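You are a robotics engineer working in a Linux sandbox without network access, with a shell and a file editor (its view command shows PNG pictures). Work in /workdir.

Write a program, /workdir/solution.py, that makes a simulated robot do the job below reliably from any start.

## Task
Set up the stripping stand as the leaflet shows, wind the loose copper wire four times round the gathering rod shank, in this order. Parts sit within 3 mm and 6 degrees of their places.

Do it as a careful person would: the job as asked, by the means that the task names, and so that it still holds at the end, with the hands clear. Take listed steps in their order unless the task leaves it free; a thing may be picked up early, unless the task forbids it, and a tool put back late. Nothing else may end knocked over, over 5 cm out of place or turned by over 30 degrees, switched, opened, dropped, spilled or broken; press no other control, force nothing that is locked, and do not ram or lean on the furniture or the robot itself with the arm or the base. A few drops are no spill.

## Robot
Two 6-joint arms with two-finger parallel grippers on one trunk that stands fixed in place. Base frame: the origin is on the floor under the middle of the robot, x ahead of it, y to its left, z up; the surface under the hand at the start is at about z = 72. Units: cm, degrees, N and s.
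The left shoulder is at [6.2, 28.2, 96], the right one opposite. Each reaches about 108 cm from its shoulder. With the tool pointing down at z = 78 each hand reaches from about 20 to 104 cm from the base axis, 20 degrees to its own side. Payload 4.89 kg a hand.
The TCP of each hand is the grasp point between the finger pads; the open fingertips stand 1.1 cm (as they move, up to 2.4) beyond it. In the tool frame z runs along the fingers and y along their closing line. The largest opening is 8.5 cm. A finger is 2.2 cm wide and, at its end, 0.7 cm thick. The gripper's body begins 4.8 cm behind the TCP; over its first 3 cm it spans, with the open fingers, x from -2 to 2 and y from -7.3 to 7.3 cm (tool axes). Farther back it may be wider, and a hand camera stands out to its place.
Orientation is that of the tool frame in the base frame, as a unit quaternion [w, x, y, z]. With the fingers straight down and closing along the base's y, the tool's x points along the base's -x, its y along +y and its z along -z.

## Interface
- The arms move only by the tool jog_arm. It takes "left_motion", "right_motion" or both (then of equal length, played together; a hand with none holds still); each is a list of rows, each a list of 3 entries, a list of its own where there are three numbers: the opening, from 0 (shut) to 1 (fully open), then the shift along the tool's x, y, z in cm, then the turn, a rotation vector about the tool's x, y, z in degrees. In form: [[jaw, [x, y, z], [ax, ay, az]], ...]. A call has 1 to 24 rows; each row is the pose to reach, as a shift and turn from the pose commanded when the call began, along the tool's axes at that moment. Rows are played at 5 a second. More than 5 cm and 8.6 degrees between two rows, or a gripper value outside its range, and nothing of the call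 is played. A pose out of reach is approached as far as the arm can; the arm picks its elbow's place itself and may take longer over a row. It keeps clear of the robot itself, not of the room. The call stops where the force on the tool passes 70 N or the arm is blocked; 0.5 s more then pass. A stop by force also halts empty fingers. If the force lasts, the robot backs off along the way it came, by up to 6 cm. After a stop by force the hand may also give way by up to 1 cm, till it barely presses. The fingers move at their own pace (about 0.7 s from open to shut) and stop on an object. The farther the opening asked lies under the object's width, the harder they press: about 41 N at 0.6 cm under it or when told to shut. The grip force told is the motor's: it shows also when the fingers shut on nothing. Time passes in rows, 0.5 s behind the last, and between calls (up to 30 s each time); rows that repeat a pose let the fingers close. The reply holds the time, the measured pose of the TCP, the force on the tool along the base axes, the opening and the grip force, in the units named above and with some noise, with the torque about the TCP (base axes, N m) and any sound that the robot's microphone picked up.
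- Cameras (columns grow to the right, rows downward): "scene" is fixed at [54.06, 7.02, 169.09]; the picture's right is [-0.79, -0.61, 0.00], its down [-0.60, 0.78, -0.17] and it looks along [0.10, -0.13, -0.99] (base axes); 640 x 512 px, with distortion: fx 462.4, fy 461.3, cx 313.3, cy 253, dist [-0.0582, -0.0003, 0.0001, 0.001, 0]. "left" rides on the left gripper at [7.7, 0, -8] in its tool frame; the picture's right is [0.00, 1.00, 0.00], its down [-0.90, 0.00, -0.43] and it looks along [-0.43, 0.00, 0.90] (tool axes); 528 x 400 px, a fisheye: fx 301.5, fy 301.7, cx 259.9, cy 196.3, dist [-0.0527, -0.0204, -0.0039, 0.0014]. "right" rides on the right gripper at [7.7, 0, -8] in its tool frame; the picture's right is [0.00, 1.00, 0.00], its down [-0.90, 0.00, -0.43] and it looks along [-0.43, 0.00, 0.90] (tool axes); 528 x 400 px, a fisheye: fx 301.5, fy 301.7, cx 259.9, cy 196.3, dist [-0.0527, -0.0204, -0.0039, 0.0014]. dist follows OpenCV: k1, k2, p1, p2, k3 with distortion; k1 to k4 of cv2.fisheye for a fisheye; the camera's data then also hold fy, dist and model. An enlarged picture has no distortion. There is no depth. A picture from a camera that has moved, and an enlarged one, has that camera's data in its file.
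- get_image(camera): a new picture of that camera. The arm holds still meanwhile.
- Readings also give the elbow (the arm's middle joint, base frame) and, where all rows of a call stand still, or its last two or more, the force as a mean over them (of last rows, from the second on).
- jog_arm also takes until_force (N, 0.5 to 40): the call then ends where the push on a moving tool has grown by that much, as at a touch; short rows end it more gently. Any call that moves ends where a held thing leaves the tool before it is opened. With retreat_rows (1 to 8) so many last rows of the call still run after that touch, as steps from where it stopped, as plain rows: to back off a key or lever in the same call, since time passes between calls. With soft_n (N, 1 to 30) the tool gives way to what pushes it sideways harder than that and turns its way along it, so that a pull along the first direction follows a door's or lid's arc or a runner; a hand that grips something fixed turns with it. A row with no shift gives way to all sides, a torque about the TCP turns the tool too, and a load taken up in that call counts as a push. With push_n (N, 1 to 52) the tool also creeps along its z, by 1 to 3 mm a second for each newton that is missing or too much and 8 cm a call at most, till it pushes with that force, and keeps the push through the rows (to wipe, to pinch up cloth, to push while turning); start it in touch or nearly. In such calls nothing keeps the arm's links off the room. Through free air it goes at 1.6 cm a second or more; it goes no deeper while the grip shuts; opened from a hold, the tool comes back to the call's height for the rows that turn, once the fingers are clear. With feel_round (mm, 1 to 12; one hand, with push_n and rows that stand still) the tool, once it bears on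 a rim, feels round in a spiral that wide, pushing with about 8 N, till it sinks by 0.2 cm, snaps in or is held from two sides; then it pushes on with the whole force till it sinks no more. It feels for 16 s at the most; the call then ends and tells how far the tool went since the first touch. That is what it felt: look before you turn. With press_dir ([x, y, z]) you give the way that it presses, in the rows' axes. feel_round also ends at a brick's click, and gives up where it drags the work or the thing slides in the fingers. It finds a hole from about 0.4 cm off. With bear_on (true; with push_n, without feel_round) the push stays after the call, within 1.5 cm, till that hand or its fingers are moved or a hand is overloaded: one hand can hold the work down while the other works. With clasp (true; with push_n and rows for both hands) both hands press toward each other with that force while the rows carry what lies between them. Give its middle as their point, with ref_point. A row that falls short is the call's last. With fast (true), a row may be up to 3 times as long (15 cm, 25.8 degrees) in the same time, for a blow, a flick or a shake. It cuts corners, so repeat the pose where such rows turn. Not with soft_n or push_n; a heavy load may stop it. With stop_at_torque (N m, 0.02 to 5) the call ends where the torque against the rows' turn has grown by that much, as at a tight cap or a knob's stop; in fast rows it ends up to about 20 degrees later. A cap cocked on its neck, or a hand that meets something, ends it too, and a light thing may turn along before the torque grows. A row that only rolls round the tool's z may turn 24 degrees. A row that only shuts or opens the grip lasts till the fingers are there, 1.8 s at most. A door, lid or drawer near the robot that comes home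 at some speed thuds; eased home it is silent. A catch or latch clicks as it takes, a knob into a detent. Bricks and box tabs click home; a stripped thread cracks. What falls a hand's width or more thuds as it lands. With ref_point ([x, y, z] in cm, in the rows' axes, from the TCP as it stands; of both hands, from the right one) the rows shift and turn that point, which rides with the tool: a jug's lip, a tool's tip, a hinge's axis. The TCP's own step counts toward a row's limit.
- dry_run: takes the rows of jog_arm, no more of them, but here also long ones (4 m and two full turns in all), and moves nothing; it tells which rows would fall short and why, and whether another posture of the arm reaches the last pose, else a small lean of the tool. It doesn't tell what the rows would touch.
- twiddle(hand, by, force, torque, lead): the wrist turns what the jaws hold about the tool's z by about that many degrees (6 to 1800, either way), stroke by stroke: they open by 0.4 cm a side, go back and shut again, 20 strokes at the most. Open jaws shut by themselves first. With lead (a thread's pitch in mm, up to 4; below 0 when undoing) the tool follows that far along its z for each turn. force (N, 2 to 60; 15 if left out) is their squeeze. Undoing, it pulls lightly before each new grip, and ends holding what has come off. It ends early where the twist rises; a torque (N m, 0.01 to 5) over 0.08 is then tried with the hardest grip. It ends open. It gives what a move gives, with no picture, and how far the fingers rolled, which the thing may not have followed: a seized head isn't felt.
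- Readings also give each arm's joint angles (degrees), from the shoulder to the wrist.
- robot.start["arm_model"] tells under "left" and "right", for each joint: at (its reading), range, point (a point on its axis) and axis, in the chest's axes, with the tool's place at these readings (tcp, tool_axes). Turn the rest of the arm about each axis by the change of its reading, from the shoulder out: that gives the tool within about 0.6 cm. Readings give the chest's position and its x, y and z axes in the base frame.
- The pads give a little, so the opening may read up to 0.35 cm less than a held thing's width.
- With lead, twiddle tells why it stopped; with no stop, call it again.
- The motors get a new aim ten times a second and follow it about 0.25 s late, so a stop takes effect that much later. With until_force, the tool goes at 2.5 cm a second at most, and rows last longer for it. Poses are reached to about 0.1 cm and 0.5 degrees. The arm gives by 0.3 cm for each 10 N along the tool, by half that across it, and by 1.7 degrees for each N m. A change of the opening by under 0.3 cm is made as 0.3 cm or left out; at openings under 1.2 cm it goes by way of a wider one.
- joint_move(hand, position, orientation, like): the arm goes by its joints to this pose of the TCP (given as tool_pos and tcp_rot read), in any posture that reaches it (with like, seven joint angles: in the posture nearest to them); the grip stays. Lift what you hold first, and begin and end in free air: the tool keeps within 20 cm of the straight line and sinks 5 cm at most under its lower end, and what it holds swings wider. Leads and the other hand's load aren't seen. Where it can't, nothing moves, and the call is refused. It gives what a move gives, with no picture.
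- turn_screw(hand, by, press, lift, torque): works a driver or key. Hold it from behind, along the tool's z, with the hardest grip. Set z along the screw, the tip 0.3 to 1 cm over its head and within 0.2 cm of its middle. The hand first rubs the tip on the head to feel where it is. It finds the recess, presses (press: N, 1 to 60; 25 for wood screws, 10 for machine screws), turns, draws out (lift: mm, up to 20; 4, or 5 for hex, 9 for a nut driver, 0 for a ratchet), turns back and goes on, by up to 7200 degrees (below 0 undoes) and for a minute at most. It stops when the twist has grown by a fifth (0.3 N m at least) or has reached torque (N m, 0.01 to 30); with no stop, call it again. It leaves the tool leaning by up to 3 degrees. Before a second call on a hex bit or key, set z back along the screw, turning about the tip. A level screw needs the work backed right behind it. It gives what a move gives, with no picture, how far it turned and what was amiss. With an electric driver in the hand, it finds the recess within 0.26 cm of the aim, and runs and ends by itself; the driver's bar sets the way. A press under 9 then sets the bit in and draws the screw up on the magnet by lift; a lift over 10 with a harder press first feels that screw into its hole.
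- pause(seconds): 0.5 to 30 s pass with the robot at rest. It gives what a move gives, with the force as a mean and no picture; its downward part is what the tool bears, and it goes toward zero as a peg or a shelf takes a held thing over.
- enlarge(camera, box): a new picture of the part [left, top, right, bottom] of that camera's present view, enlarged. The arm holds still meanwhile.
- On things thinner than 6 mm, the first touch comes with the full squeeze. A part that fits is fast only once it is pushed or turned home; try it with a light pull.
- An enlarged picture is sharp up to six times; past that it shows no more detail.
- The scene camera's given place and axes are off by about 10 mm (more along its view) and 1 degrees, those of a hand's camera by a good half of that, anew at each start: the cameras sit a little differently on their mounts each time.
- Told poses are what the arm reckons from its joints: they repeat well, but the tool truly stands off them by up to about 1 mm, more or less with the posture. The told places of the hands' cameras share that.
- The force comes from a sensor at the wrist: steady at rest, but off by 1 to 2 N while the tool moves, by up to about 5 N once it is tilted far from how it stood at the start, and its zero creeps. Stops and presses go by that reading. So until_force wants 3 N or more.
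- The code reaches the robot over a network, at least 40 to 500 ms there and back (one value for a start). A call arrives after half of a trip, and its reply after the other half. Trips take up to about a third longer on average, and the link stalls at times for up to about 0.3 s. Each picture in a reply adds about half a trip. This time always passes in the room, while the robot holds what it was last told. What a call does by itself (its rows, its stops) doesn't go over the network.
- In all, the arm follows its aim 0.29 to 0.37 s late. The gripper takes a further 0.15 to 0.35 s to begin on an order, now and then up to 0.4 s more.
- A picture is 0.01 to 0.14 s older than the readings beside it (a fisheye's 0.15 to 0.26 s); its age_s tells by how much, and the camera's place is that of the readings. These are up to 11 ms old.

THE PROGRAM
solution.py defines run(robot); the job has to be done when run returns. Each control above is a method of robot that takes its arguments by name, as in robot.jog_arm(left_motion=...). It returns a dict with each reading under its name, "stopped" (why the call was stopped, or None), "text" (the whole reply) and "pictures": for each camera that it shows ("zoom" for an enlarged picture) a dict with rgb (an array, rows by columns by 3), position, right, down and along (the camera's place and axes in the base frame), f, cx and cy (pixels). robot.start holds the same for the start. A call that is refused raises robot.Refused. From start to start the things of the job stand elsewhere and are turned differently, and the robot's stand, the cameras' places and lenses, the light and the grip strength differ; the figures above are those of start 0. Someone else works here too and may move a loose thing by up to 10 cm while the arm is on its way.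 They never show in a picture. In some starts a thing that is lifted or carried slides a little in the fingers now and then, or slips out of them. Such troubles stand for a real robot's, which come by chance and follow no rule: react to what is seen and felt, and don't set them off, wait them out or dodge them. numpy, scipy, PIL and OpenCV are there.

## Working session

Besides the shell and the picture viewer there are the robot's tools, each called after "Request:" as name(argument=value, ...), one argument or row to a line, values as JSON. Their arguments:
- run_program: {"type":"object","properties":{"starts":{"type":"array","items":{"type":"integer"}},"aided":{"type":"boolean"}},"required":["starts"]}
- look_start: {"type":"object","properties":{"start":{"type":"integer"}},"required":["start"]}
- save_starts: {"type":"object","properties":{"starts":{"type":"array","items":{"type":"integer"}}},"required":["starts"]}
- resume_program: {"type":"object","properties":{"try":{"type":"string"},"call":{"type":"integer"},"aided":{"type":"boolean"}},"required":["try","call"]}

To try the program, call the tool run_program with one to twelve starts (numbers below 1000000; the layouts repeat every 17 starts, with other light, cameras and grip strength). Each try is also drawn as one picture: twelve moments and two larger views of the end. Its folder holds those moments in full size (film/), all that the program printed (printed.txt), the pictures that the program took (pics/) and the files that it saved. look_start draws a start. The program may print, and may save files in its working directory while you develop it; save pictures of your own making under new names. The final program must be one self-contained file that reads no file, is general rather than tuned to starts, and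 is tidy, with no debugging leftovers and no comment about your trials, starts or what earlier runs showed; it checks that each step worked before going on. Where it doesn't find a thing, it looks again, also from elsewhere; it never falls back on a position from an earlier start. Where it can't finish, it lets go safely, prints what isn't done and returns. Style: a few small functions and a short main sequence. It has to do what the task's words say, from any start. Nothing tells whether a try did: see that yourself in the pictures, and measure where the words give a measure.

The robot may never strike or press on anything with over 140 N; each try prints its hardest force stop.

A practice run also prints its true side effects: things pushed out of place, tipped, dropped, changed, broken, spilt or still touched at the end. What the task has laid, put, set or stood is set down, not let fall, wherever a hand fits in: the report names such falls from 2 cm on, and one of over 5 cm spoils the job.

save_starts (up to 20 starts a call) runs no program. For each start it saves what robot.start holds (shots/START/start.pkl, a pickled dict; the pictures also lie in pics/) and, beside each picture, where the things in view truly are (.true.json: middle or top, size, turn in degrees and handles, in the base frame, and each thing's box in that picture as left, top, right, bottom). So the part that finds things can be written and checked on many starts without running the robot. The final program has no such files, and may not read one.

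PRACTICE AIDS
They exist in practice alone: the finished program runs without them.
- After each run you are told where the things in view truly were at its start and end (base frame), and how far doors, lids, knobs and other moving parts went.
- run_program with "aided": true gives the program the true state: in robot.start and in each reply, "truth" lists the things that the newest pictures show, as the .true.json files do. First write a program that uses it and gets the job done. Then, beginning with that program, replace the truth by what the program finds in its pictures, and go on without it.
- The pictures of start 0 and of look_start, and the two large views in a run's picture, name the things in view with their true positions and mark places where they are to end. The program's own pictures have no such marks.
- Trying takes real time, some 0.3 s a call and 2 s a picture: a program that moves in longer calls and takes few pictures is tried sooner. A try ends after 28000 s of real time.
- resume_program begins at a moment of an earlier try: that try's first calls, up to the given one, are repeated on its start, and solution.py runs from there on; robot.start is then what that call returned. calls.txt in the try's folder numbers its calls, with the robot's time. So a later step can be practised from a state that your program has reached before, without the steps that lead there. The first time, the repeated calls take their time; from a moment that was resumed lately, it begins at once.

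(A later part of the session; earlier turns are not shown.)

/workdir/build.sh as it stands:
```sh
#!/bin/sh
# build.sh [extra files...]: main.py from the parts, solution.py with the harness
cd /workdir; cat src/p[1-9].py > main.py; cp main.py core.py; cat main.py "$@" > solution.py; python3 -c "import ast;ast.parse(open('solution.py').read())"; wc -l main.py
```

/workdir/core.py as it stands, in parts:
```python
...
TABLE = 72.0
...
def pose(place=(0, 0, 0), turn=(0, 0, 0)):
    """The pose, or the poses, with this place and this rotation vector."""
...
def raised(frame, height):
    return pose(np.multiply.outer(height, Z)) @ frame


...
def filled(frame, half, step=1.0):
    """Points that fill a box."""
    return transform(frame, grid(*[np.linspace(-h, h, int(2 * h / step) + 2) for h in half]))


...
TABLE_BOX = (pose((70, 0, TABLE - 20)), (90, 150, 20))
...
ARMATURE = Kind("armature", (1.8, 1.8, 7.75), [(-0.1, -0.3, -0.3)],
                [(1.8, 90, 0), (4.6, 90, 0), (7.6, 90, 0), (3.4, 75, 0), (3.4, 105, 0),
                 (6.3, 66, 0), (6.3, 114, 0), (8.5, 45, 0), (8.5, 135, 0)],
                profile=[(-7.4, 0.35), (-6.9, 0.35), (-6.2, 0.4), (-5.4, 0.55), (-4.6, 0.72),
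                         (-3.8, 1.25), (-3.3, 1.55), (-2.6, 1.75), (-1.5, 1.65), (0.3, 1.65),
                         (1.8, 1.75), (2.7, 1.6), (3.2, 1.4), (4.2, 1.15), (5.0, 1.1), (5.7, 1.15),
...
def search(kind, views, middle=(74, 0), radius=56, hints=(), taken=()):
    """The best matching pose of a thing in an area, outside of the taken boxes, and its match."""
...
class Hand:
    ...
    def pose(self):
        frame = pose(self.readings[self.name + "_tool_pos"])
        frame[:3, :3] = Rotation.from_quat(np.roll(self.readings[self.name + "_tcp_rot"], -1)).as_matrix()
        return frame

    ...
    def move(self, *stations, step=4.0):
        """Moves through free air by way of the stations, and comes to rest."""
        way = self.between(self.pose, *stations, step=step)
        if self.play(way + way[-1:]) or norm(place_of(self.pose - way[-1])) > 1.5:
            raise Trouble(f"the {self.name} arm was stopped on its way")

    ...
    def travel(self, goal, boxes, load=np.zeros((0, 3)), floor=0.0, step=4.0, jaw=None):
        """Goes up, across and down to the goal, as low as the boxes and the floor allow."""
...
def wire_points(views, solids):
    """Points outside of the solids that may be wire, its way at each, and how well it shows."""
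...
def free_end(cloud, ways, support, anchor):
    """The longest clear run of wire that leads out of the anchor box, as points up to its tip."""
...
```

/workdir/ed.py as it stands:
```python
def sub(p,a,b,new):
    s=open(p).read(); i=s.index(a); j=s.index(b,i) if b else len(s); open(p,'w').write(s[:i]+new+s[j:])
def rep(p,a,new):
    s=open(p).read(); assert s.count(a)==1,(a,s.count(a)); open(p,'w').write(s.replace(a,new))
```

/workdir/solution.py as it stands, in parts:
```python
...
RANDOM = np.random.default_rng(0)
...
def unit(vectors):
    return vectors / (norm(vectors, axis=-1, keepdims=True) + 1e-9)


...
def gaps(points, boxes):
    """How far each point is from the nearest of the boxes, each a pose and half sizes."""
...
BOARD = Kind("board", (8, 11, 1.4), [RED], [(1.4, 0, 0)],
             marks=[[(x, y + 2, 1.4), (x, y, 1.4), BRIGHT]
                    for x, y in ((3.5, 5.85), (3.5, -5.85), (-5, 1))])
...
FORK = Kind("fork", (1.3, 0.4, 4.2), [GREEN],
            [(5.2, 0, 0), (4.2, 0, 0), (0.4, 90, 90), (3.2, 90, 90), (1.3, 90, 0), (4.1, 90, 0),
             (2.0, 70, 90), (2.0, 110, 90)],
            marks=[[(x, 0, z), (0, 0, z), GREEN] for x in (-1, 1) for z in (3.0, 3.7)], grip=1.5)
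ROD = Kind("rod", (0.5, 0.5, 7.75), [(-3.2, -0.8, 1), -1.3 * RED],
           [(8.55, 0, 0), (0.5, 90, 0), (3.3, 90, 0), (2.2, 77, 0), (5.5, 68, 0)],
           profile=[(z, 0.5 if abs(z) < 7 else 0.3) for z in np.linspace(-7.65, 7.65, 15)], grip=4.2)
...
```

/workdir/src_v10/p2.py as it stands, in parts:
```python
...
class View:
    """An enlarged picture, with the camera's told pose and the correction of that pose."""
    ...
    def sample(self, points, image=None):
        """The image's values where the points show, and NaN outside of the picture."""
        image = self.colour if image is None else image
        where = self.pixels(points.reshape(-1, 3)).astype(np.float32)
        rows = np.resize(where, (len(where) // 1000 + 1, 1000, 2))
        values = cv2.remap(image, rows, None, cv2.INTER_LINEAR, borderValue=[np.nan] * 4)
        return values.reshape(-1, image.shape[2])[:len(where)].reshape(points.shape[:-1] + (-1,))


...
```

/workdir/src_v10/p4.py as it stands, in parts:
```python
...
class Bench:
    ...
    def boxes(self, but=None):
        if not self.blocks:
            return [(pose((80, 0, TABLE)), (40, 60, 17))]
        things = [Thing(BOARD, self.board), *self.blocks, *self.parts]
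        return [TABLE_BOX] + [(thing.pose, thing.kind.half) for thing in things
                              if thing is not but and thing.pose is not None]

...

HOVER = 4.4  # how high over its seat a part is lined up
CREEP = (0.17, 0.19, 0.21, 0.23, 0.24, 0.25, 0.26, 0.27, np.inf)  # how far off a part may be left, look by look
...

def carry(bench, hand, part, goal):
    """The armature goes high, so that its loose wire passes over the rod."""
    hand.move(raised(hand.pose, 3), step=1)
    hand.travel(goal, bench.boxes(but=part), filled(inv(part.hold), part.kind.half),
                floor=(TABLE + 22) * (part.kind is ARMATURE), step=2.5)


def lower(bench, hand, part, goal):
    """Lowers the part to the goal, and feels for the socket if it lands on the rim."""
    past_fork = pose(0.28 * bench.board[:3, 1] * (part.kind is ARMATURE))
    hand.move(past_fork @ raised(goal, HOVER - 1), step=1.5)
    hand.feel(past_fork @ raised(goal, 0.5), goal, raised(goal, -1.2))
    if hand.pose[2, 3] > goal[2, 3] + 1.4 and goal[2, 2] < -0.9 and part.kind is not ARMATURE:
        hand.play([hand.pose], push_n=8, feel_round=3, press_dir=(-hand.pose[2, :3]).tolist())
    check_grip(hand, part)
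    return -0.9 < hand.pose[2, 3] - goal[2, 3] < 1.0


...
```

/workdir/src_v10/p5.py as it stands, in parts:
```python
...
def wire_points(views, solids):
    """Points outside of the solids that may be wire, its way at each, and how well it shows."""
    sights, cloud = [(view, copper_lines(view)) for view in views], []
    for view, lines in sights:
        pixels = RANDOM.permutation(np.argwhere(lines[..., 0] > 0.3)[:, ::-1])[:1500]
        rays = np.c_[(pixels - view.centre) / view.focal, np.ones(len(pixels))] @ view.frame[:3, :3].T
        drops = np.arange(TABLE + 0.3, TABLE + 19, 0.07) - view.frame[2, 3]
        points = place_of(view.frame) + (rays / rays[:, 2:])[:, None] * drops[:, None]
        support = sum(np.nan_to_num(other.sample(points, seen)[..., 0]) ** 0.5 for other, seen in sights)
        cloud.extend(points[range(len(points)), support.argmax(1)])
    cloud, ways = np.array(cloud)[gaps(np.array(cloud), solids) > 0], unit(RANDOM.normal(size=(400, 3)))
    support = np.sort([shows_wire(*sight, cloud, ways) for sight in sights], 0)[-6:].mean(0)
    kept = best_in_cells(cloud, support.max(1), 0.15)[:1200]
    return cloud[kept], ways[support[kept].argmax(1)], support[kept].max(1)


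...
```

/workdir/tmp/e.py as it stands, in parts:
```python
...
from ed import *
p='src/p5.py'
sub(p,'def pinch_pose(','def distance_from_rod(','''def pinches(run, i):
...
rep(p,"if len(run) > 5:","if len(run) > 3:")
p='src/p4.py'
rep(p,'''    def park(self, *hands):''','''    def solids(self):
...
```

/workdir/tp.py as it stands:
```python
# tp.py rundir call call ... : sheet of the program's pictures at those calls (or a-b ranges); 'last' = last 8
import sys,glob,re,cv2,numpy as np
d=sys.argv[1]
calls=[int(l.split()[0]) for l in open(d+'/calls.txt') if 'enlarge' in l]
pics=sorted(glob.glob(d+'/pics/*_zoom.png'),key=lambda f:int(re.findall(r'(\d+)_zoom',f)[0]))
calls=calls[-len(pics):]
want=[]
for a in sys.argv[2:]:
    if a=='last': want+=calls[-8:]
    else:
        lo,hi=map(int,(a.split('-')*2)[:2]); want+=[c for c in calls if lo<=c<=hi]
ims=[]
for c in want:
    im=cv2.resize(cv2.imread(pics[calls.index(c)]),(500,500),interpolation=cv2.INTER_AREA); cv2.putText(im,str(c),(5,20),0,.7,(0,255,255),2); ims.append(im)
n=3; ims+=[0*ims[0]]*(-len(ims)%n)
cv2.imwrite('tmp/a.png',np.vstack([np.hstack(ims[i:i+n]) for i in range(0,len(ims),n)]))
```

View /workdir/tmp/a.png

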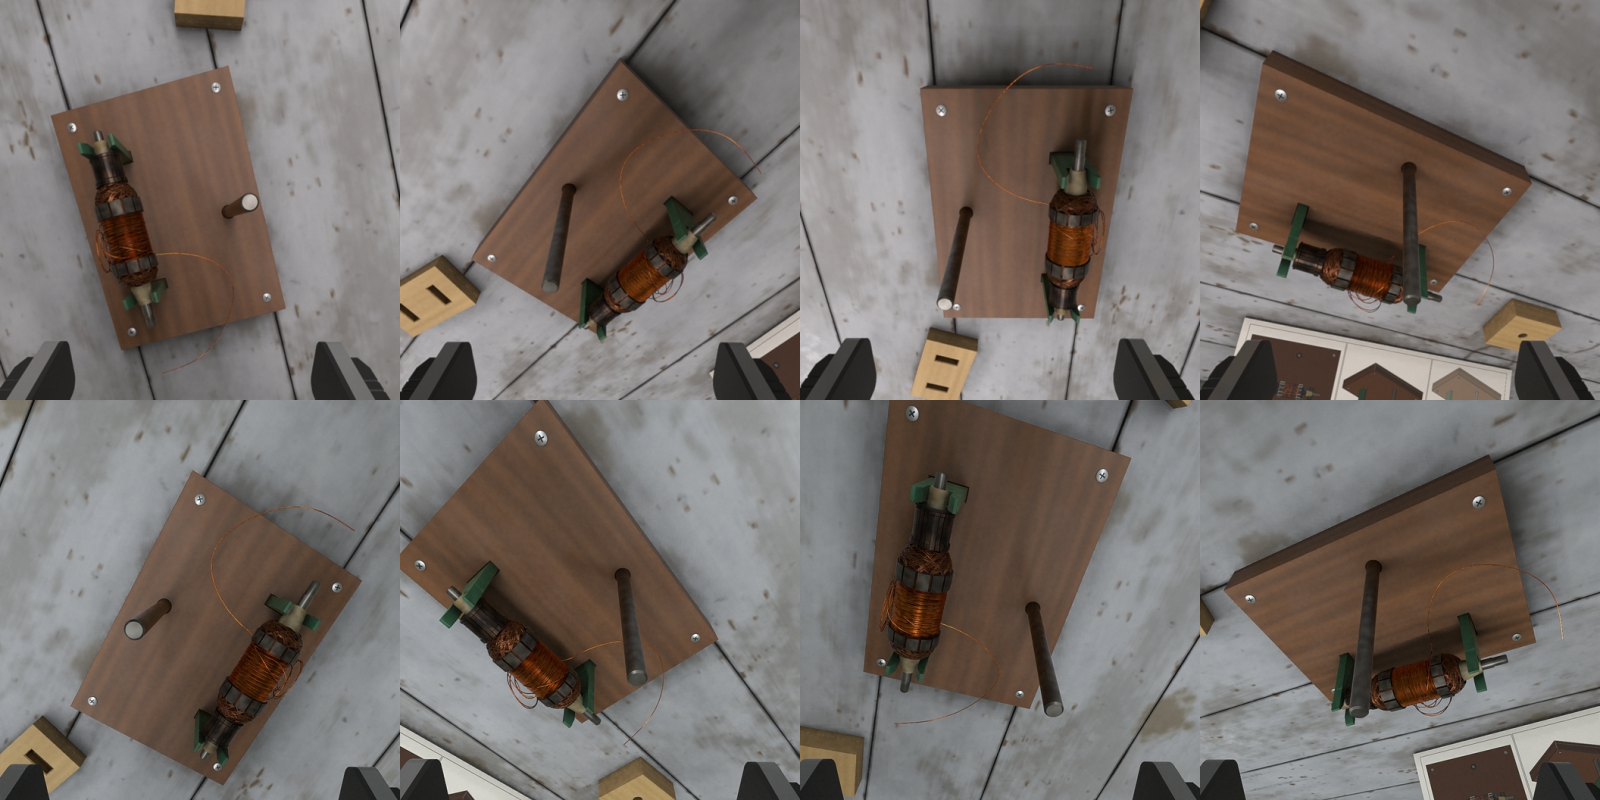

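```bash
cd /workdir; grep -H "hold[0-9]" runs/056_*/log.txt | awk -F'moved' '{print $0}' | python3 -c "
import sys,re,numpy as np
for l in sys.stdin:
    m=re.search(r'(\d\.\d\d) moved \[([^\]]*)\] \[([^\]]*)\]',l); v=np.array(m[2].split(),float); w=np.array(m[3].split(),float)
    if np.linalg.norm(v)>.45 or np.linalg.norm(w)>3 or float(m[1])<.42: print(l.strip()[5:130])
"; sed -n 1,22p runs/056_start135/log.txt | cut -c1-150; sed -n 1,20p runs/056_start130/log.txt | cut -c1-150
```

```text
056_start129/log.txt:[113|290]   hold19 armature 0.51 moved [ 0.07 -0.13  0.57] [13.7 -0.   0. ]
056_start129/log.txt:[116|295]   hold20 armature 0.50 moved [-0.02 -0.1  -0.82] [-11.1  -0.   -0.1]
056_start129/log.txt:[119|299]   hold21 armature 0.55 moved [-0.06 -0.04 -0.61] [-5. -0.  0.]
056_start135/log.txt:[62|187]   hold11 fork 0.93 moved [-0.29 -0.02 -2.26] [-0.  -2.3  0. ]
056_start135/log.txt:[90|259]   hold16 rod 0.77 moved [ 1.34 -0.38 -2.78] [ -4.3 -11.7  -0.1]
[23|58] ===== seat fork
[28|101] search5 fork 0.73 [ 69.53 -21.4   77.19] z [0. 0. 1.] 
[28|101] plan right w 0.8 pick yaw -20 lean [-0.  0.  0.] place yaw -0 lean [-0. -0.  0.] 0.1s
[30|106]   fit6 fork [0.66] moved [ 0.15 -0.08  0.  ] [-2.5 -2.  -0.2] 
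[32|112]   feel right short 0.04 [-0.5, -0.3, 0.2] 1.89
[38|124]   hold7 fork 0.92 moved [-0.01 -0.02 -0.07] [ 0.   0.2 -0. ] 
[40|132]   feel right short 1.39 [0.1, 0.1, 0.2] 0.81
[48|155]   fit8 fork [0.83 0.88] moved [ 0.06 -0.04 -0.09] [ 0.1 -0.6 -0.7] 
[48|155] ===== seat fork
[52|164] search9 fork 0.73 [ 68.13 -26.2   77.19] z [0. 0. 1.] 
[52|164] plan right w 0.8 pick yaw -22 lean [-0.  0.  0.] place yaw -0 lean [-0. -0.  0.] 0.0s
[54|168]   fit10 fork [0.63] moved [ 0.16 -0.05 -0.  ] [-2.6 -1.4 -0.2] 
[56|175]   feel right short 0.04 [0.0, -0.1, -0.1] 1.92
[62|187]   hold11 fork 0.93 moved [-0.29 -0.02 -2.26] [-0.  -2.3  0. ] 
[65|191]   hold12 fork 0.89 moved [0.01 0.01 0.05] [ 0.   1.3 -0. ] 
[67|198]   feel right short 1.36 [0.1, 0.1, 0.6] 0.81
[75|220]   fit13 fork [0.84 0.77] moved [ 0.02 -0.02 -0.1 ] [-0.6 -0.6 -0.6] 
[75|220] ===== seat rod
[80|235] search14 rod 0.90 [87.25 12.94 80.55] z [0. 0. 1.] 
[80|235] plan left w 1.0 pick yaw -8 lean [-0.  0.  0.] place yaw -20 lean [-0. -0.  0.] 0.4s
[82|241]   fit15 rod [0.79] moved [0.18 0.1  0.07] [ 1.2 -1.3 -0. ] 
[84|248]   feel left short 0.07 [0.0, -0.5, -0.2] 2.16
[23|54] ===== seat fork
[28|96] search5 fork 0.67 [ 75.36 -22.92  77.19] z [-0. -0.  1.] 
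[28|96] plan right w 0.8 pick yaw -20 lean [-2. -6.  0.] place yaw -0 lean [ 0. -6.  0.] 0.0s
[30|100]   fit6 fork [0.54] moved [ 0.24 -0.04  0.02] [-0.5 -2.7  0.9] 
[32|106]   feel right short 0.09 [0.0, 0.3, 0.3] 1.88
[38|119]   hold7 fork 0.92 moved [ 0.07 -0.01  0.2 ] [-0.  -0.4 -0. ] 
[40|126]   feel right short 1.38 [-0.3, 0.3, -0.3] 0.8
[48|148]   fit8 fork [0.83 0.91] moved [ 0.06 -0.02 -0.11] [ 0.  -0.6 -0.7] 
[48|148] ===== seat fork
[52|156] search9 fork 0.80 [ 73.95 -27.68  77.19] z [-0.  0.  1.] 
[52|156] plan right w 0.8 pick yaw -21 lean [-0. -0.  0.] place yaw -0 lean [ 0.  0. -0.] 0.0s
[54|161]   fit10 fork [0.68] moved [ 0.17 -0.05  0.01] [-1.2 -1.8  0.1] 
[56|167]   feel right short 0.06 [0.0, 0.1, 0.0] 1.93
[62|178]   hold11 fork 0.88 moved [-0.04  0.04  0.19] [ 0.  0. -0.] 
[64|185]   feel right short 1.34 [-0.3, 0.0, 0.6] 0.8
[72|206]   fit12 fork [0.81 0.76] moved [-0.02 -0.02 -0.08] [-0.4 -0.4  0.7] 
[72|206] ===== seat rod
[77|220] search13 rod 0.90 [95.14 20.44 80.55] z [-0. -0.  1.] 
[77|220] plan left w 1.0 pick yaw -5 lean [ -1. -12.   0.] place yaw -25 lean [ -5. -11.   0.] 0.7s
[79|225]   fit14 rod [0.85] moved [ 0.15 -0.02  0.  ] [-0.4 -1.6 -0.5] 
```

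```bash
cd /workdir && python3 - <<'E'
from ed import *
rep('src/p4.py',"HOVER = 4.4  # how high over its seat a part is lined up","HOVER = 5.6  # how high over its seat a part is lined up; clear of the board even if it has slid")
rep('src/p4.py',"past_fork @ raised(goal, HOVER - 1), step=1.5","past_fork @ raised(goal, 3.6), step=1.5")
sub('src/p4.py','def carry(','def lower(','''def carry(bench, hand, part, goal):
    """Leaves room for the part to slide. The armature goes high, so that its wire passes over the rod."""
    load = filled(inv(hand.pose) @ raised(hand.pose @ inv(part.hold), [0, -1.5]), part.kind.half)
    hand.move(raised(hand.pose, 3), step=1)
    hand.travel(goal, bench.boxes(but=part), np.concatenate(load),
                floor=(TABLE + 22) * (part.kind is ARMATURE), step=2.5)


''')
rep('src/p2.py',".reshape(points.shape[:-1] + (-1,))",".reshape(points.shape[:-1] + image.shape[2:])")
E
./build.sh; export OMP_NUM_THREADS=1; python3 -W error - <<'E'
from devlib import *
import warnings; warnings.simplefilter('ignore',ResourceWarning)
d=load('runs/056_start131/f021*'); V=d['V']; solids=[TABLE_BOX]
def blank(v,noise):
    p=dict(d['views'][V.index(v)][0]); p['rgb']=np.uint8(120+noise*np.random.randn(*p['rgb'].shape)); return View(p,v.camera,v.mount)
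for name,W in (('one blank',[blank(V[0],0)]+V[1:]),('all noise',[blank(v,3) for v in V]),('all blank',[blank(v,0) for v in V])):
    try:
        c=wire_points(W,solids); print(name,len(c[0]),len(free_end(*c,(d['parts'][3],(3.1,3.1,5)))),len(free_end(*c,(pose(),(1,1,1)))))
    except Exception as e: import traceback; print(name,traceback.format_exc()[-500:])
E
```

```text
1239 main.py
one blank 1200 125 0
all noise 35 0 0
all blank ^^^^^^^^^^
  File "/workdir/core.py", line 88, in gaps
    beyond = np.abs(transform(inv(frame), points)) - half
                    ~~~~~~~~~^^^^^^^^^^^^^^^^^^^^
  File "/workdir/core.py", line 56, in transform
    return points @ frame[..., :3, :3].swapaxes(-1, -2) + frame[..., None, :3, 3]
           ~~~~~~~^~~~~~~~~~~~~~~~~~~~~~~~~~~~~~~~~~~~~
ValueError: matmul: Input operand 1 has a mismatch in its core dimension 0, with gufunc signature (n?,k),(k,m?)->(n?,m?) (size 3 is different from 0)
```

```bash
cd /workdir && python3 - <<'E'
from ed import *
rep('src/p5.py',"""    cloud, ways = np.array(cloud)[gaps(np.array(cloud), solids) > 0], unit(RANDOM.normal(size=(400, 3)))
""","""    cloud, ways = np.reshape(cloud, (-1, 3)), unit(RANDOM.normal(size=(400, 3)))
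    cloud = cloud[gaps(cloud, solids) > 0]
""")
E
./build.sh; export OMP_NUM_THREADS=1; python3 - <<'E'
from devlib import *
d=load('runs/056_start131/f021*'); V=d['V']; solids=[TABLE_BOX]
def blank(v,noise):
    p=dict(d['views'][V.index(v)][0]); p['rgb']=np.uint8(120+noise*np.random.randn(*p['rgb'].shape)); return View(p,v.camera,v.mount)
W=[blank(v,0) for v in V]
c=wire_points(W,solids); print(len(c[0]),len(free_end(*c,(d['parts'][3],(3.1,3.1,5)))))
for K in (BOARD,ROD,FORK): print(K.name,search(K,W[:4])[1])
E
python3 -m pyflakes solution.py 2>&1 | head; awk 'length>115' solution.py | wc -l; awk 'length>120' solution.py; grep -n -i "start[0-9 ]*[0-9]\|trial\|debug\|layout\|open(\|pickle" solution.py | head
```

```text
1240 main.py
0 0
board 1.1126200358069394e-07
rod 1.0098846808075021e-07
fork 0.0
python3.13: No module named pyflakes
3
```

```bash
cd /workdir && ./build.sh && rm -rf src_v11 && cp -r src src_v11 && md5sum solution.py && tail -12 solution.py
```

```text
1240 main.py
2cec8d394ab87a8adc82550ed5f9f518  solution.py
            faults.append(f"the {part.kind.name} sits {10 * part.offset:.1f} mm off its place")
    return faults if bench.wound else faults + ["the wire is not wound"]


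def run(robot):
    bench = Bench(robot)
    if persist(bench, find_board, 4):
        persist(bench, set_up_and_wind, 20)
    with contextlib.suppress(Trouble):
        bench.park()
    faults = undone(bench)
    print(f"Not done: {', '.join(faults)}." if faults else "The stand is set up and the wire is wound.")
```

Request:
run_program(
  starts=[138,139,140,141,142,143,144,145,146,147,148,149],
)

```text
start 138: the program ran to its end; ended at 730 s after 223 calls; force stops 0; side effects: none; picture: runs/057_start138/film.png
truly, at the start (base frame, cm): stand fork middle [84.4, -24.7, 77.2], turned -95.0 degrees; stand fork middle [84.0, -29.7, 77.2], turned -95.0 degrees; gathering rod middle [87.3, 14.4, 80.5], turned -124.0 degrees; scorched armature middle [64.5, 16.3, 73.8], turned -102.0 degrees; loose copper wire middle [62.8, 17.4, 73.4]; gathering rod shank top [87.3, 14.4, 80.5], turned -104.0 degrees; rod block middle [87.3, 14.4, 73.4], turned -124.0 degrees
truly, at the end (base frame, cm): stand fork middle [77.3, 0.8, 77.0], turned -90.0 degrees; stand fork middle [77.3, -10.9, 77.0], turned -90.0 degrees; gathering rod middle [68.9, -4.0, 80.6], turned -116.0 degrees; scorched armature middle [77.2, -4.6, 79.6], turned -90.0 degrees; loose copper wire middle [74.6, -4.1, 80.6]; gathering rod shank top [68.9, -4.0, 80.6], turned 7.0 degrees
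The stand is set up and the wire is wound.

start 139: the program ran to its end; ended at 777 s after 253 calls; force stops 0; side effects: none; picture: runs/057_start139/film.png
truly, at the start (base frame, cm): stand fork middle [80.0, -14.1, 77.2], turned -106.0 degrees; stand fork middle [78.7, -18.9, 77.2], turned -106.0 degrees; gathering rod middle [82.1, 26.4, 80.5], turned -122.0 degrees; scorched armature middle [61.7, 23.1, 73.8], turned -179.0 degrees; loose copper wire middle [62.4, 25.0, 73.4]; gathering rod shank top [82.1, 26.4, 80.5], turned -117.0 degrees; slotted block middle [79.4, -16.5, 73.1], turned -106.0 degrees
truly, at the end (base frame, cm): stand fork middle [72.3, 10.8, 77.0], turned -90.0 degrees; stand fork middle [72.3, -0.8, 77.0], turned -90.0 degrees; gathering rod middle [63.8, 6.0, 80.6], turned -121.0 degrees; scorched armature middle [72.3, 5.5, 79.6], turned -90.0 degrees; loose copper wire middle [69.7, 5.8, 80.5]; gathering rod shank top [63.8, 6.0, 80.6], turned 5.0 degrees
The stand is set up and the wire is wound.

start 140: the program ran to its end; ended at 1033 s after 355 calls; force stops 0; side effects: none; picture: runs/057_start140/film.png
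truly, at the start (base frame, cm): stand fork middle [88.3, -21.6, 77.2], turned -121.0 degrees; stand fork middle [85.7, -25.9, 77.2], turned -121.0 degrees; gathering rod middle [93.2, 23.4, 80.5], turned -78.0 degrees; scorched armature middle [74.2, 19.4, 73.8], turned -141.0 degrees; loose copper wire middle [73.5, 21.3, 73.4]; gathering rod shank top [93.2, 23.4, 80.5], turned -69.0 degrees; slotted block middle [87.0, -23.7, 73.1], turned -121.0 degrees; rod block middle [93.2, 23.4, 73.4], turned -78.0 degrees
truly, at the end (base frame, cm): stand fork middle [87.3, -6.0, 77.0], turned -90.0 degrees; stand fork middle [87.3, 5.8, 77.0], turned -90.0 degrees; gathering rod middle [78.8, 1.0, 80.6], turned -47.0 degrees; scorched armature middle [87.3, 0.4, 79.6], turned -90.0 degrees; loose copper wire middle [84.7, 1.1, 80.6]; gathering rod shank top [78.8, 1.0, 80.6], turned -26.0 degrees
The stand is set up and the wire is wound.

start 141: the program ran to its end; ended at 880 s after 322 calls; force stops 0; side effects: none; picture: runs/057_start141/film.png
truly, at the start (base frame, cm): stand fork middle [85.5, -19.1, 77.2], turned -87.0 degrees; stand fork middle [85.7, -24.1, 77.2], turned -87.0 degrees; gathering rod middle [83.8, 24.7, 80.5], turned -76.0 degrees; scorched armature middle [90.9, 6.4, 73.8], turned -138.0 degrees; loose copper wire middle [90.1, 8.3, 73.4]; gathering rod shank top [83.8, 24.7, 80.5], turned 0.0 degrees; slotted block middle [85.6, -21.6, 73.1], turned -87.0 degrees; rod block middle [83.8, 24.7, 73.4], turned -76.0 degrees
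truly, at the end (base frame, cm): stand fork middle [77.3, 5.8, 77.0], turned -90.0 degrees; stand fork middle [77.3, -5.9, 77.0], turned -90.0 degrees; gathering rod middle [68.8, 1.0, 80.6], turned -74.0 degrees; scorched armature middle [77.3, 0.4, 79.6], turned -90.0 degrees; loose copper wire middle [74.8, 1.0, 80.5]; gathering rod shank top [68.8, 1.0, 80.6], turned -11.0 degrees
The stand is set up and the wire is wound.

start 142: the program ran to its end; ended at 976 s after 331 calls; force stops 0; side effects: none; picture: runs/057_start142/film.png
truly, at the start (base frame, cm): stand fork middle [59.1, -19.2, 77.2], turned -58.0 degrees; stand fork middle [61.7, -23.4, 77.2], turned -58.0 degrees; gathering rod middle [83.2, 17.9, 80.5], turned -80.0 degrees; scorched armature middle [67.5, 17.2, 73.8], turned 21.0 degrees; loose copper wire middle [67.5, 17.5, 73.9]; gathering rod shank top [83.2, 17.9, 80.5], turned -76.0 degrees; slotted block middle [60.4, -21.3, 73.1], turned -58.0 degrees; rod block middle [83.2, 17.9, 73.4], turned -80.0 degrees
truly, at the end (base frame, cm): stand fork middle [77.3, 5.9, 77.0], turned -90.0 degrees; stand fork middle [77.3, -5.9, 77.0], turned -90.0 degrees; gathering rod middle [69.0, 1.1, 80.6], turned -106.0 degrees; scorched armature middle [77.3, 0.4, 79.6], turned -90.0 degrees; loose copper wire middle [75.1, 1.0, 81.2]; gathering rod shank top [69.0, 1.1, 80.6], turned 38.0 degrees; slotted block middle [60.4, -21.3, 73.1], turned -58.0 degrees
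The stand is set up and the wire is wound.

start 143: the program ran to its end; ended at 879 s after 284 calls; force stops 0; side effects: none; picture: runs/057_start143/film.png
truly, at the start (base frame, cm): stand fork middle [90.2, -19.3, 77.2], turned -125.0 degrees; stand fork middle [87.4, -23.4, 77.2], turned -125.0 degrees; gathering rod middle [94.4, 17.6, 80.5], turned -108.0 degrees; scorched armature middle [72.9, 25.2, 73.8], turned -119.0 degrees; loose copper wire middle [71.6, 26.7, 73.4]; gathering rod shank top [94.4, 17.6, 80.5], turned 180.0 degrees; slotted block middle [88.8, -21.4, 73.1], turned -125.0 degrees
truly, at the end (base frame, cm): stand fork middle [82.3, -5.9, 77.0], turned -90.0 degrees; stand fork middle [82.3, 5.8, 77.0], turned -90.0 degrees; gathering rod middle [73.9, 1.0, 80.6], turned -107.0 degrees; scorched armature middle [82.3, 0.5, 79.6], turned -90.0 degrees; loose copper wire middle [79.7, 1.0, 80.5]; gathering rod shank top [73.9, 1.0, 80.6], turned -6.0 degrees
The stand is set up and the wire is wound.

start 144: the program ran to its end; ended at 642 s after 224 calls; force stops 0; side effects: none; picture: runs/057_start144/film.png
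truly, at the start (base frame, cm): stand fork middle [75.3, -26.9, 77.2], turned -65.0 degrees; stand fork middle [77.4, -31.4, 77.2], turned -65.0 degrees; gathering rod middle [82.4, 14.1, 80.5], turned -86.0 degrees; scorched armature middle [70.7, 11.6, 73.8], turned -75.0 degrees; loose copper wire middle [68.6, 11.7, 73.4]; gathering rod shank top [82.4, 14.1, 80.5], turned -88.0 degrees; slotted block middle [76.3, -29.1, 73.1], turned -65.0 degrees; rod block middle [82.4, 14.1, 73.4], turned -86.0 degrees
truly, at the end (base frame, cm): stand fork middle [77.3, -4.1, 77.0], turned -90.0 degrees; stand fork middle [77.3, -15.8, 77.0], turned -90.0 degrees; gathering rod middle [68.8, -9.0, 80.6], turned -96.0 degrees; scorched armature middle [77.3, -9.5, 79.6], turned -90.0 degrees; loose copper wire middle [74.6, -9.1, 80.6]; gathering rod shank top [68.8, -9.0, 80.6], turned 3.0 degrees; slotted block middle [76.3, -29.1, 73.1], turned -65.0 degrees
The stand is set up and the wire is wound.

start 145: the program ran to its end; ended at 1172 s after 449 calls; force stops 0; side effects: none; picture: runs/057_start145/film.png
truly, at the start (base frame, cm): stand fork middle [79.1, -27.7, 77.2], turned -121.0 degrees; stand fork middle [76.5, -31.9, 77.2], turned -121.0 degrees; gathering rod middle [87.9, 21.2, 80.5], turned -105.0 degrees; scorched armature middle [75.3, 10.4, 73.8], turned -158.0 degrees; loose copper wire middle [75.2, 12.4, 73.4]; gathering rod shank top [87.9, 21.2, 80.5], turned -99.0 degrees; slotted block middle [77.8, -29.8, 73.1], turned -121.0 degrees; rod block middle [87.9, 21.2, 73.4], turned -105.0 degrees
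truly, at the end (base frame, cm): stand fork middle [82.3, -10.8, 77.0], turned -90.0 degrees; stand fork middle [82.3, 0.8, 77.0], turned -90.0 degrees; gathering rod middle [74.0, -4.3, 80.6], turned -36.0 degrees; scorched armature middle [82.3, -4.5, 79.6], turned -90.0 degrees; loose copper wire middle [79.9, -4.0, 80.8]; gathering rod shank top [74.0, -4.3, 80.6], turned -48.0 degrees
Not done: the rod sits 3.7 mm off its place.

start 146: the program ran to its end; ended at 670 s after 227 calls; force stops 0; side effects: none; picture: runs/057_start146/film.png
truly, at the start (base frame, cm): stand fork middle [75.4, -25.8, 77.2], turned -126.0 degrees; stand fork middle [72.4, -29.8, 77.2], turned -126.0 degrees; gathering rod middle [78.2, 12.6, 80.5], turned -81.0 degrees; scorched armature middle [61.4, 16.4, 73.8], turned 170.0 degrees; loose copper wire middle [62.4, 18.1, 73.4]; gathering rod shank top [78.2, 12.6, 80.5], turned 0.0 degrees; slotted block middle [73.9, -27.8, 73.1], turned -126.0 degrees; rod block middle [78.2, 12.6, 73.4], turned -81.0 degrees
truly, at the end (base frame, cm): stand fork middle [72.3, 0.8, 77.0], turned -90.0 degrees; stand fork middle [72.3, -10.9, 77.0], turned -90.0 degrees; gathering rod middle [63.9, -4.0, 80.6], turned -93.0 degrees; scorched armature middle [72.3, -4.5, 79.6], turned -90.0 degrees; loose copper wire middle [69.7, -4.1, 80.6]; gathering rod shank top [63.9, -4.0, 80.6], turned 8.0 degrees; slotted block middle [73.9, -27.8, 73.1], turned -125.0 degrees
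The stand is set up and the wire is wound.

start 147: the program ran to its end; ended at 1119 s after 406 calls; force stops 0; side effects: none; picture: runs/057_start147/film.png
truly, at the start (base frame, cm): stand fork middle [75.4, -22.7, 77.2], turned -101.0 degrees; stand fork middle [74.5, -27.6, 77.2], turned -101.0 degrees; gathering rod middle [95.1, 20.4, 80.5], turned -88.0 degrees; scorched armature middle [74.5, 11.9, 73.8], turned 48.0 degrees; loose copper wire middle [72.4, 10.3, 73.6]; gathering rod shank top [95.1, 20.4, 80.5], turned -88.0 degrees; slotted block middle [75.0, -25.2, 73.1], turned -101.0 degrees; rod block middle [95.1, 20.4, 73.4], turned -88.0 degrees
truly, at the end (base frame, cm): stand fork middle [87.3, 0.8, 77.0], turned -90.0 degrees; stand fork middle [87.3, -11.0, 77.0], turned -90.0 degrees; gathering rod middle [79.0, -4.0, 80.6], turned -155.0 degrees; scorched armature middle [87.3, -4.7, 79.6], turned -90.0 degrees; loose copper wire middle [84.1, -3.5, 80.3]; gathering rod shank top [79.0, -4.0, 80.6], turned 8.0 degrees
The stand is set up and the wire is wound.

start 148: the program ran to its end; ended at 916 s after 310 calls; force stops 0; side effects: none; picture: runs/057_start148/film.png
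truly, at the start (base frame, cm): stand fork middle [62.1, -16.3, 77.2], turned -83.0 degrees; stand fork middle [62.7, -21.3, 77.2], turned -83.0 degrees; gathering rod middle [83.0, 23.7, 80.5], turned -79.0 degrees; scorched armature middle [72.3, 26.0, 73.8], turned -88.0 degrees; loose copper wire middle [70.3, 26.6, 73.4]; gathering rod shank top [83.0, 23.7, 80.5], turned -86.0 degrees; slotted block middle [62.4, -18.8, 73.1], turned -83.0 degrees; rod block middle [83.0, 23.7, 73.4], turned -79.0 degrees
truly, at the end (base frame, cm): stand fork middle [77.3, 5.9, 77.0], turned -90.0 degrees; stand fork middle [77.3, -5.9, 77.0], turned -90.0 degrees; gathering rod middle [68.8, 1.0, 80.6], turned -86.0 degrees; scorched armature middle [77.2, 0.4, 79.6], turned -90.0 degrees; loose copper wire middle [74.4, 1.4, 80.2]; gathering rod shank top [68.8, 1.0, 80.6], turned -34.0 degrees; slotted block middle [62.4, -18.8, 73.1], turned -84.0 degrees
Trouble: the left arm was stopped on its way.
The stand is set up and the wire is wound.

start 149: the program ran to its end; ended at 742 s after 226 calls; force stops 0; side effects: none; picture: runs/057_start149/film.png
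truly, at the start (base frame, cm): stand fork middle [61.7, -25.0, 77.2], turned -104.0 degrees; stand fork middle [60.5, -29.9, 77.2], turned -104.0 degrees; gathering rod middle [85.3, 9.8, 80.5], turned -81.0 degrees; scorched armature middle [67.7, 21.2, 73.8], turned -77.0 degrees; loose copper wire middle [65.7, 21.4, 73.4]; gathering rod shank top [85.3, 9.8, 80.5], turned -86.0 degrees; slotted block middle [61.1, -27.5, 73.1], turned -104.0 degrees; rod block middle [85.3, 9.8, 73.4], turned -81.0 degrees
truly, at the end (base frame, cm): stand fork middle [72.3, 0.8, 77.0], turned -90.0 degrees; stand fork middle [72.3, -10.8, 77.0], turned -90.0 degrees; gathering rod middle [63.9, -4.0, 80.6], turned -93.0 degrees; scorched armature middle [72.2, -4.5, 79.6], turned -90.0 degrees; loose copper wire middle [69.6, -4.1, 80.6]; gathering rod shank top [63.9, -4.0, 80.6], turned 8.0 degrees; slotted block middle [61.2, -27.4, 73.1], turned -106.0 degrees
The stand is set up and the wire is wound.
```

```bash
cd /workdir; ls runs/057_start145/pics | tail -4; cat runs/057_start145/pics/$(ls runs/057_start145/pics | grep json | tail -1) | head -c 600; echo; sed -n 160,250p runs/057_start145/calls.txt | cut -c1-110 | grep -v enlarge | head -70; python3 tp.py runs/057_start145 last
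```

```text
496_zoom.json
496_zoom.png
499_zoom.json
499_zoom.png
{"position": [58.34, -1.97, 109.6], "right": [0.4252, 0.905, 0.006], "down": [0.6101, -0.2915, 0.7367], "along": [0.6686, -0.3095, -0.6761], "f": 477.6, "cx": 267.3, "cy": 355.2, "age_s": 0.233}
161 476.0 s jog_arm
162 477.7 s jog_arm
164 489.9 s jog_arm
165 491.5 s jog_arm
167 502.6 s jog_arm
169 511.1 s jog_arm
170 515.6 s jog_arm
171 517.1 s jog_arm
172 519.1 s jog_arm
173 520.8 s jog_arm
174 526.1 s jog_arm
175 528.0 s jog_arm
176 532.3 s jog_arm
178 537.1 s jog_arm
180 540.5 s jog_arm
182 545.6 s jog_arm
183 547.5 s jog_arm
185 552.1 s jog_arm
186 557.0 s jog_arm
188 561.0 s jog_arm
190 564.4 s jog_arm
192 569.6 s jog_arm
193 571.4 s jog_arm
195 578.8 s jog_arm
196 579.9 s jog_arm
198 581.5 s jog_arm
199 585.0 s jog_arm
200 586.5 s jog_arm
201 588.7 s jog_arm
202 590.8 s jog_arm
203 592.2 s jog_arm
204 593.9 s jog_arm
205 598.6 s jog_arm
206 602.9 s jog_arm
208 607.7 s jog_arm
210 611.1 s jog_arm
212 616.3 s jog_arm
213 618.1 s jog_arm
215 622.7 s jog_arm
216 627.4 s jog_arm
218 631.4 s jog_arm
220 634.8 s jog_arm
222 640.0 s jog_arm
223 641.8 s jog_arm
225 647.4 s jog_arm
227 649.3 s jog_arm
228 652.9 s jog_arm
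229 654.2 s jog_arm
230 655.9 s jog_arm
231 657.3 s jog_arm
232 658.5 s jog_arm
233 660.2 s jog_arm
234 664.1 s jog_arm
235 668.4 s jog_arm
237 673.2 s jog_arm
239 676.6 s jog_arm
241 681.8 s jog_arm
242 683.6 s jog_arm
244 688.2 s jog_arm
245 693.3 s jog_arm
247 697.3 s jog_arm
249 700.7 s jog_arm
```

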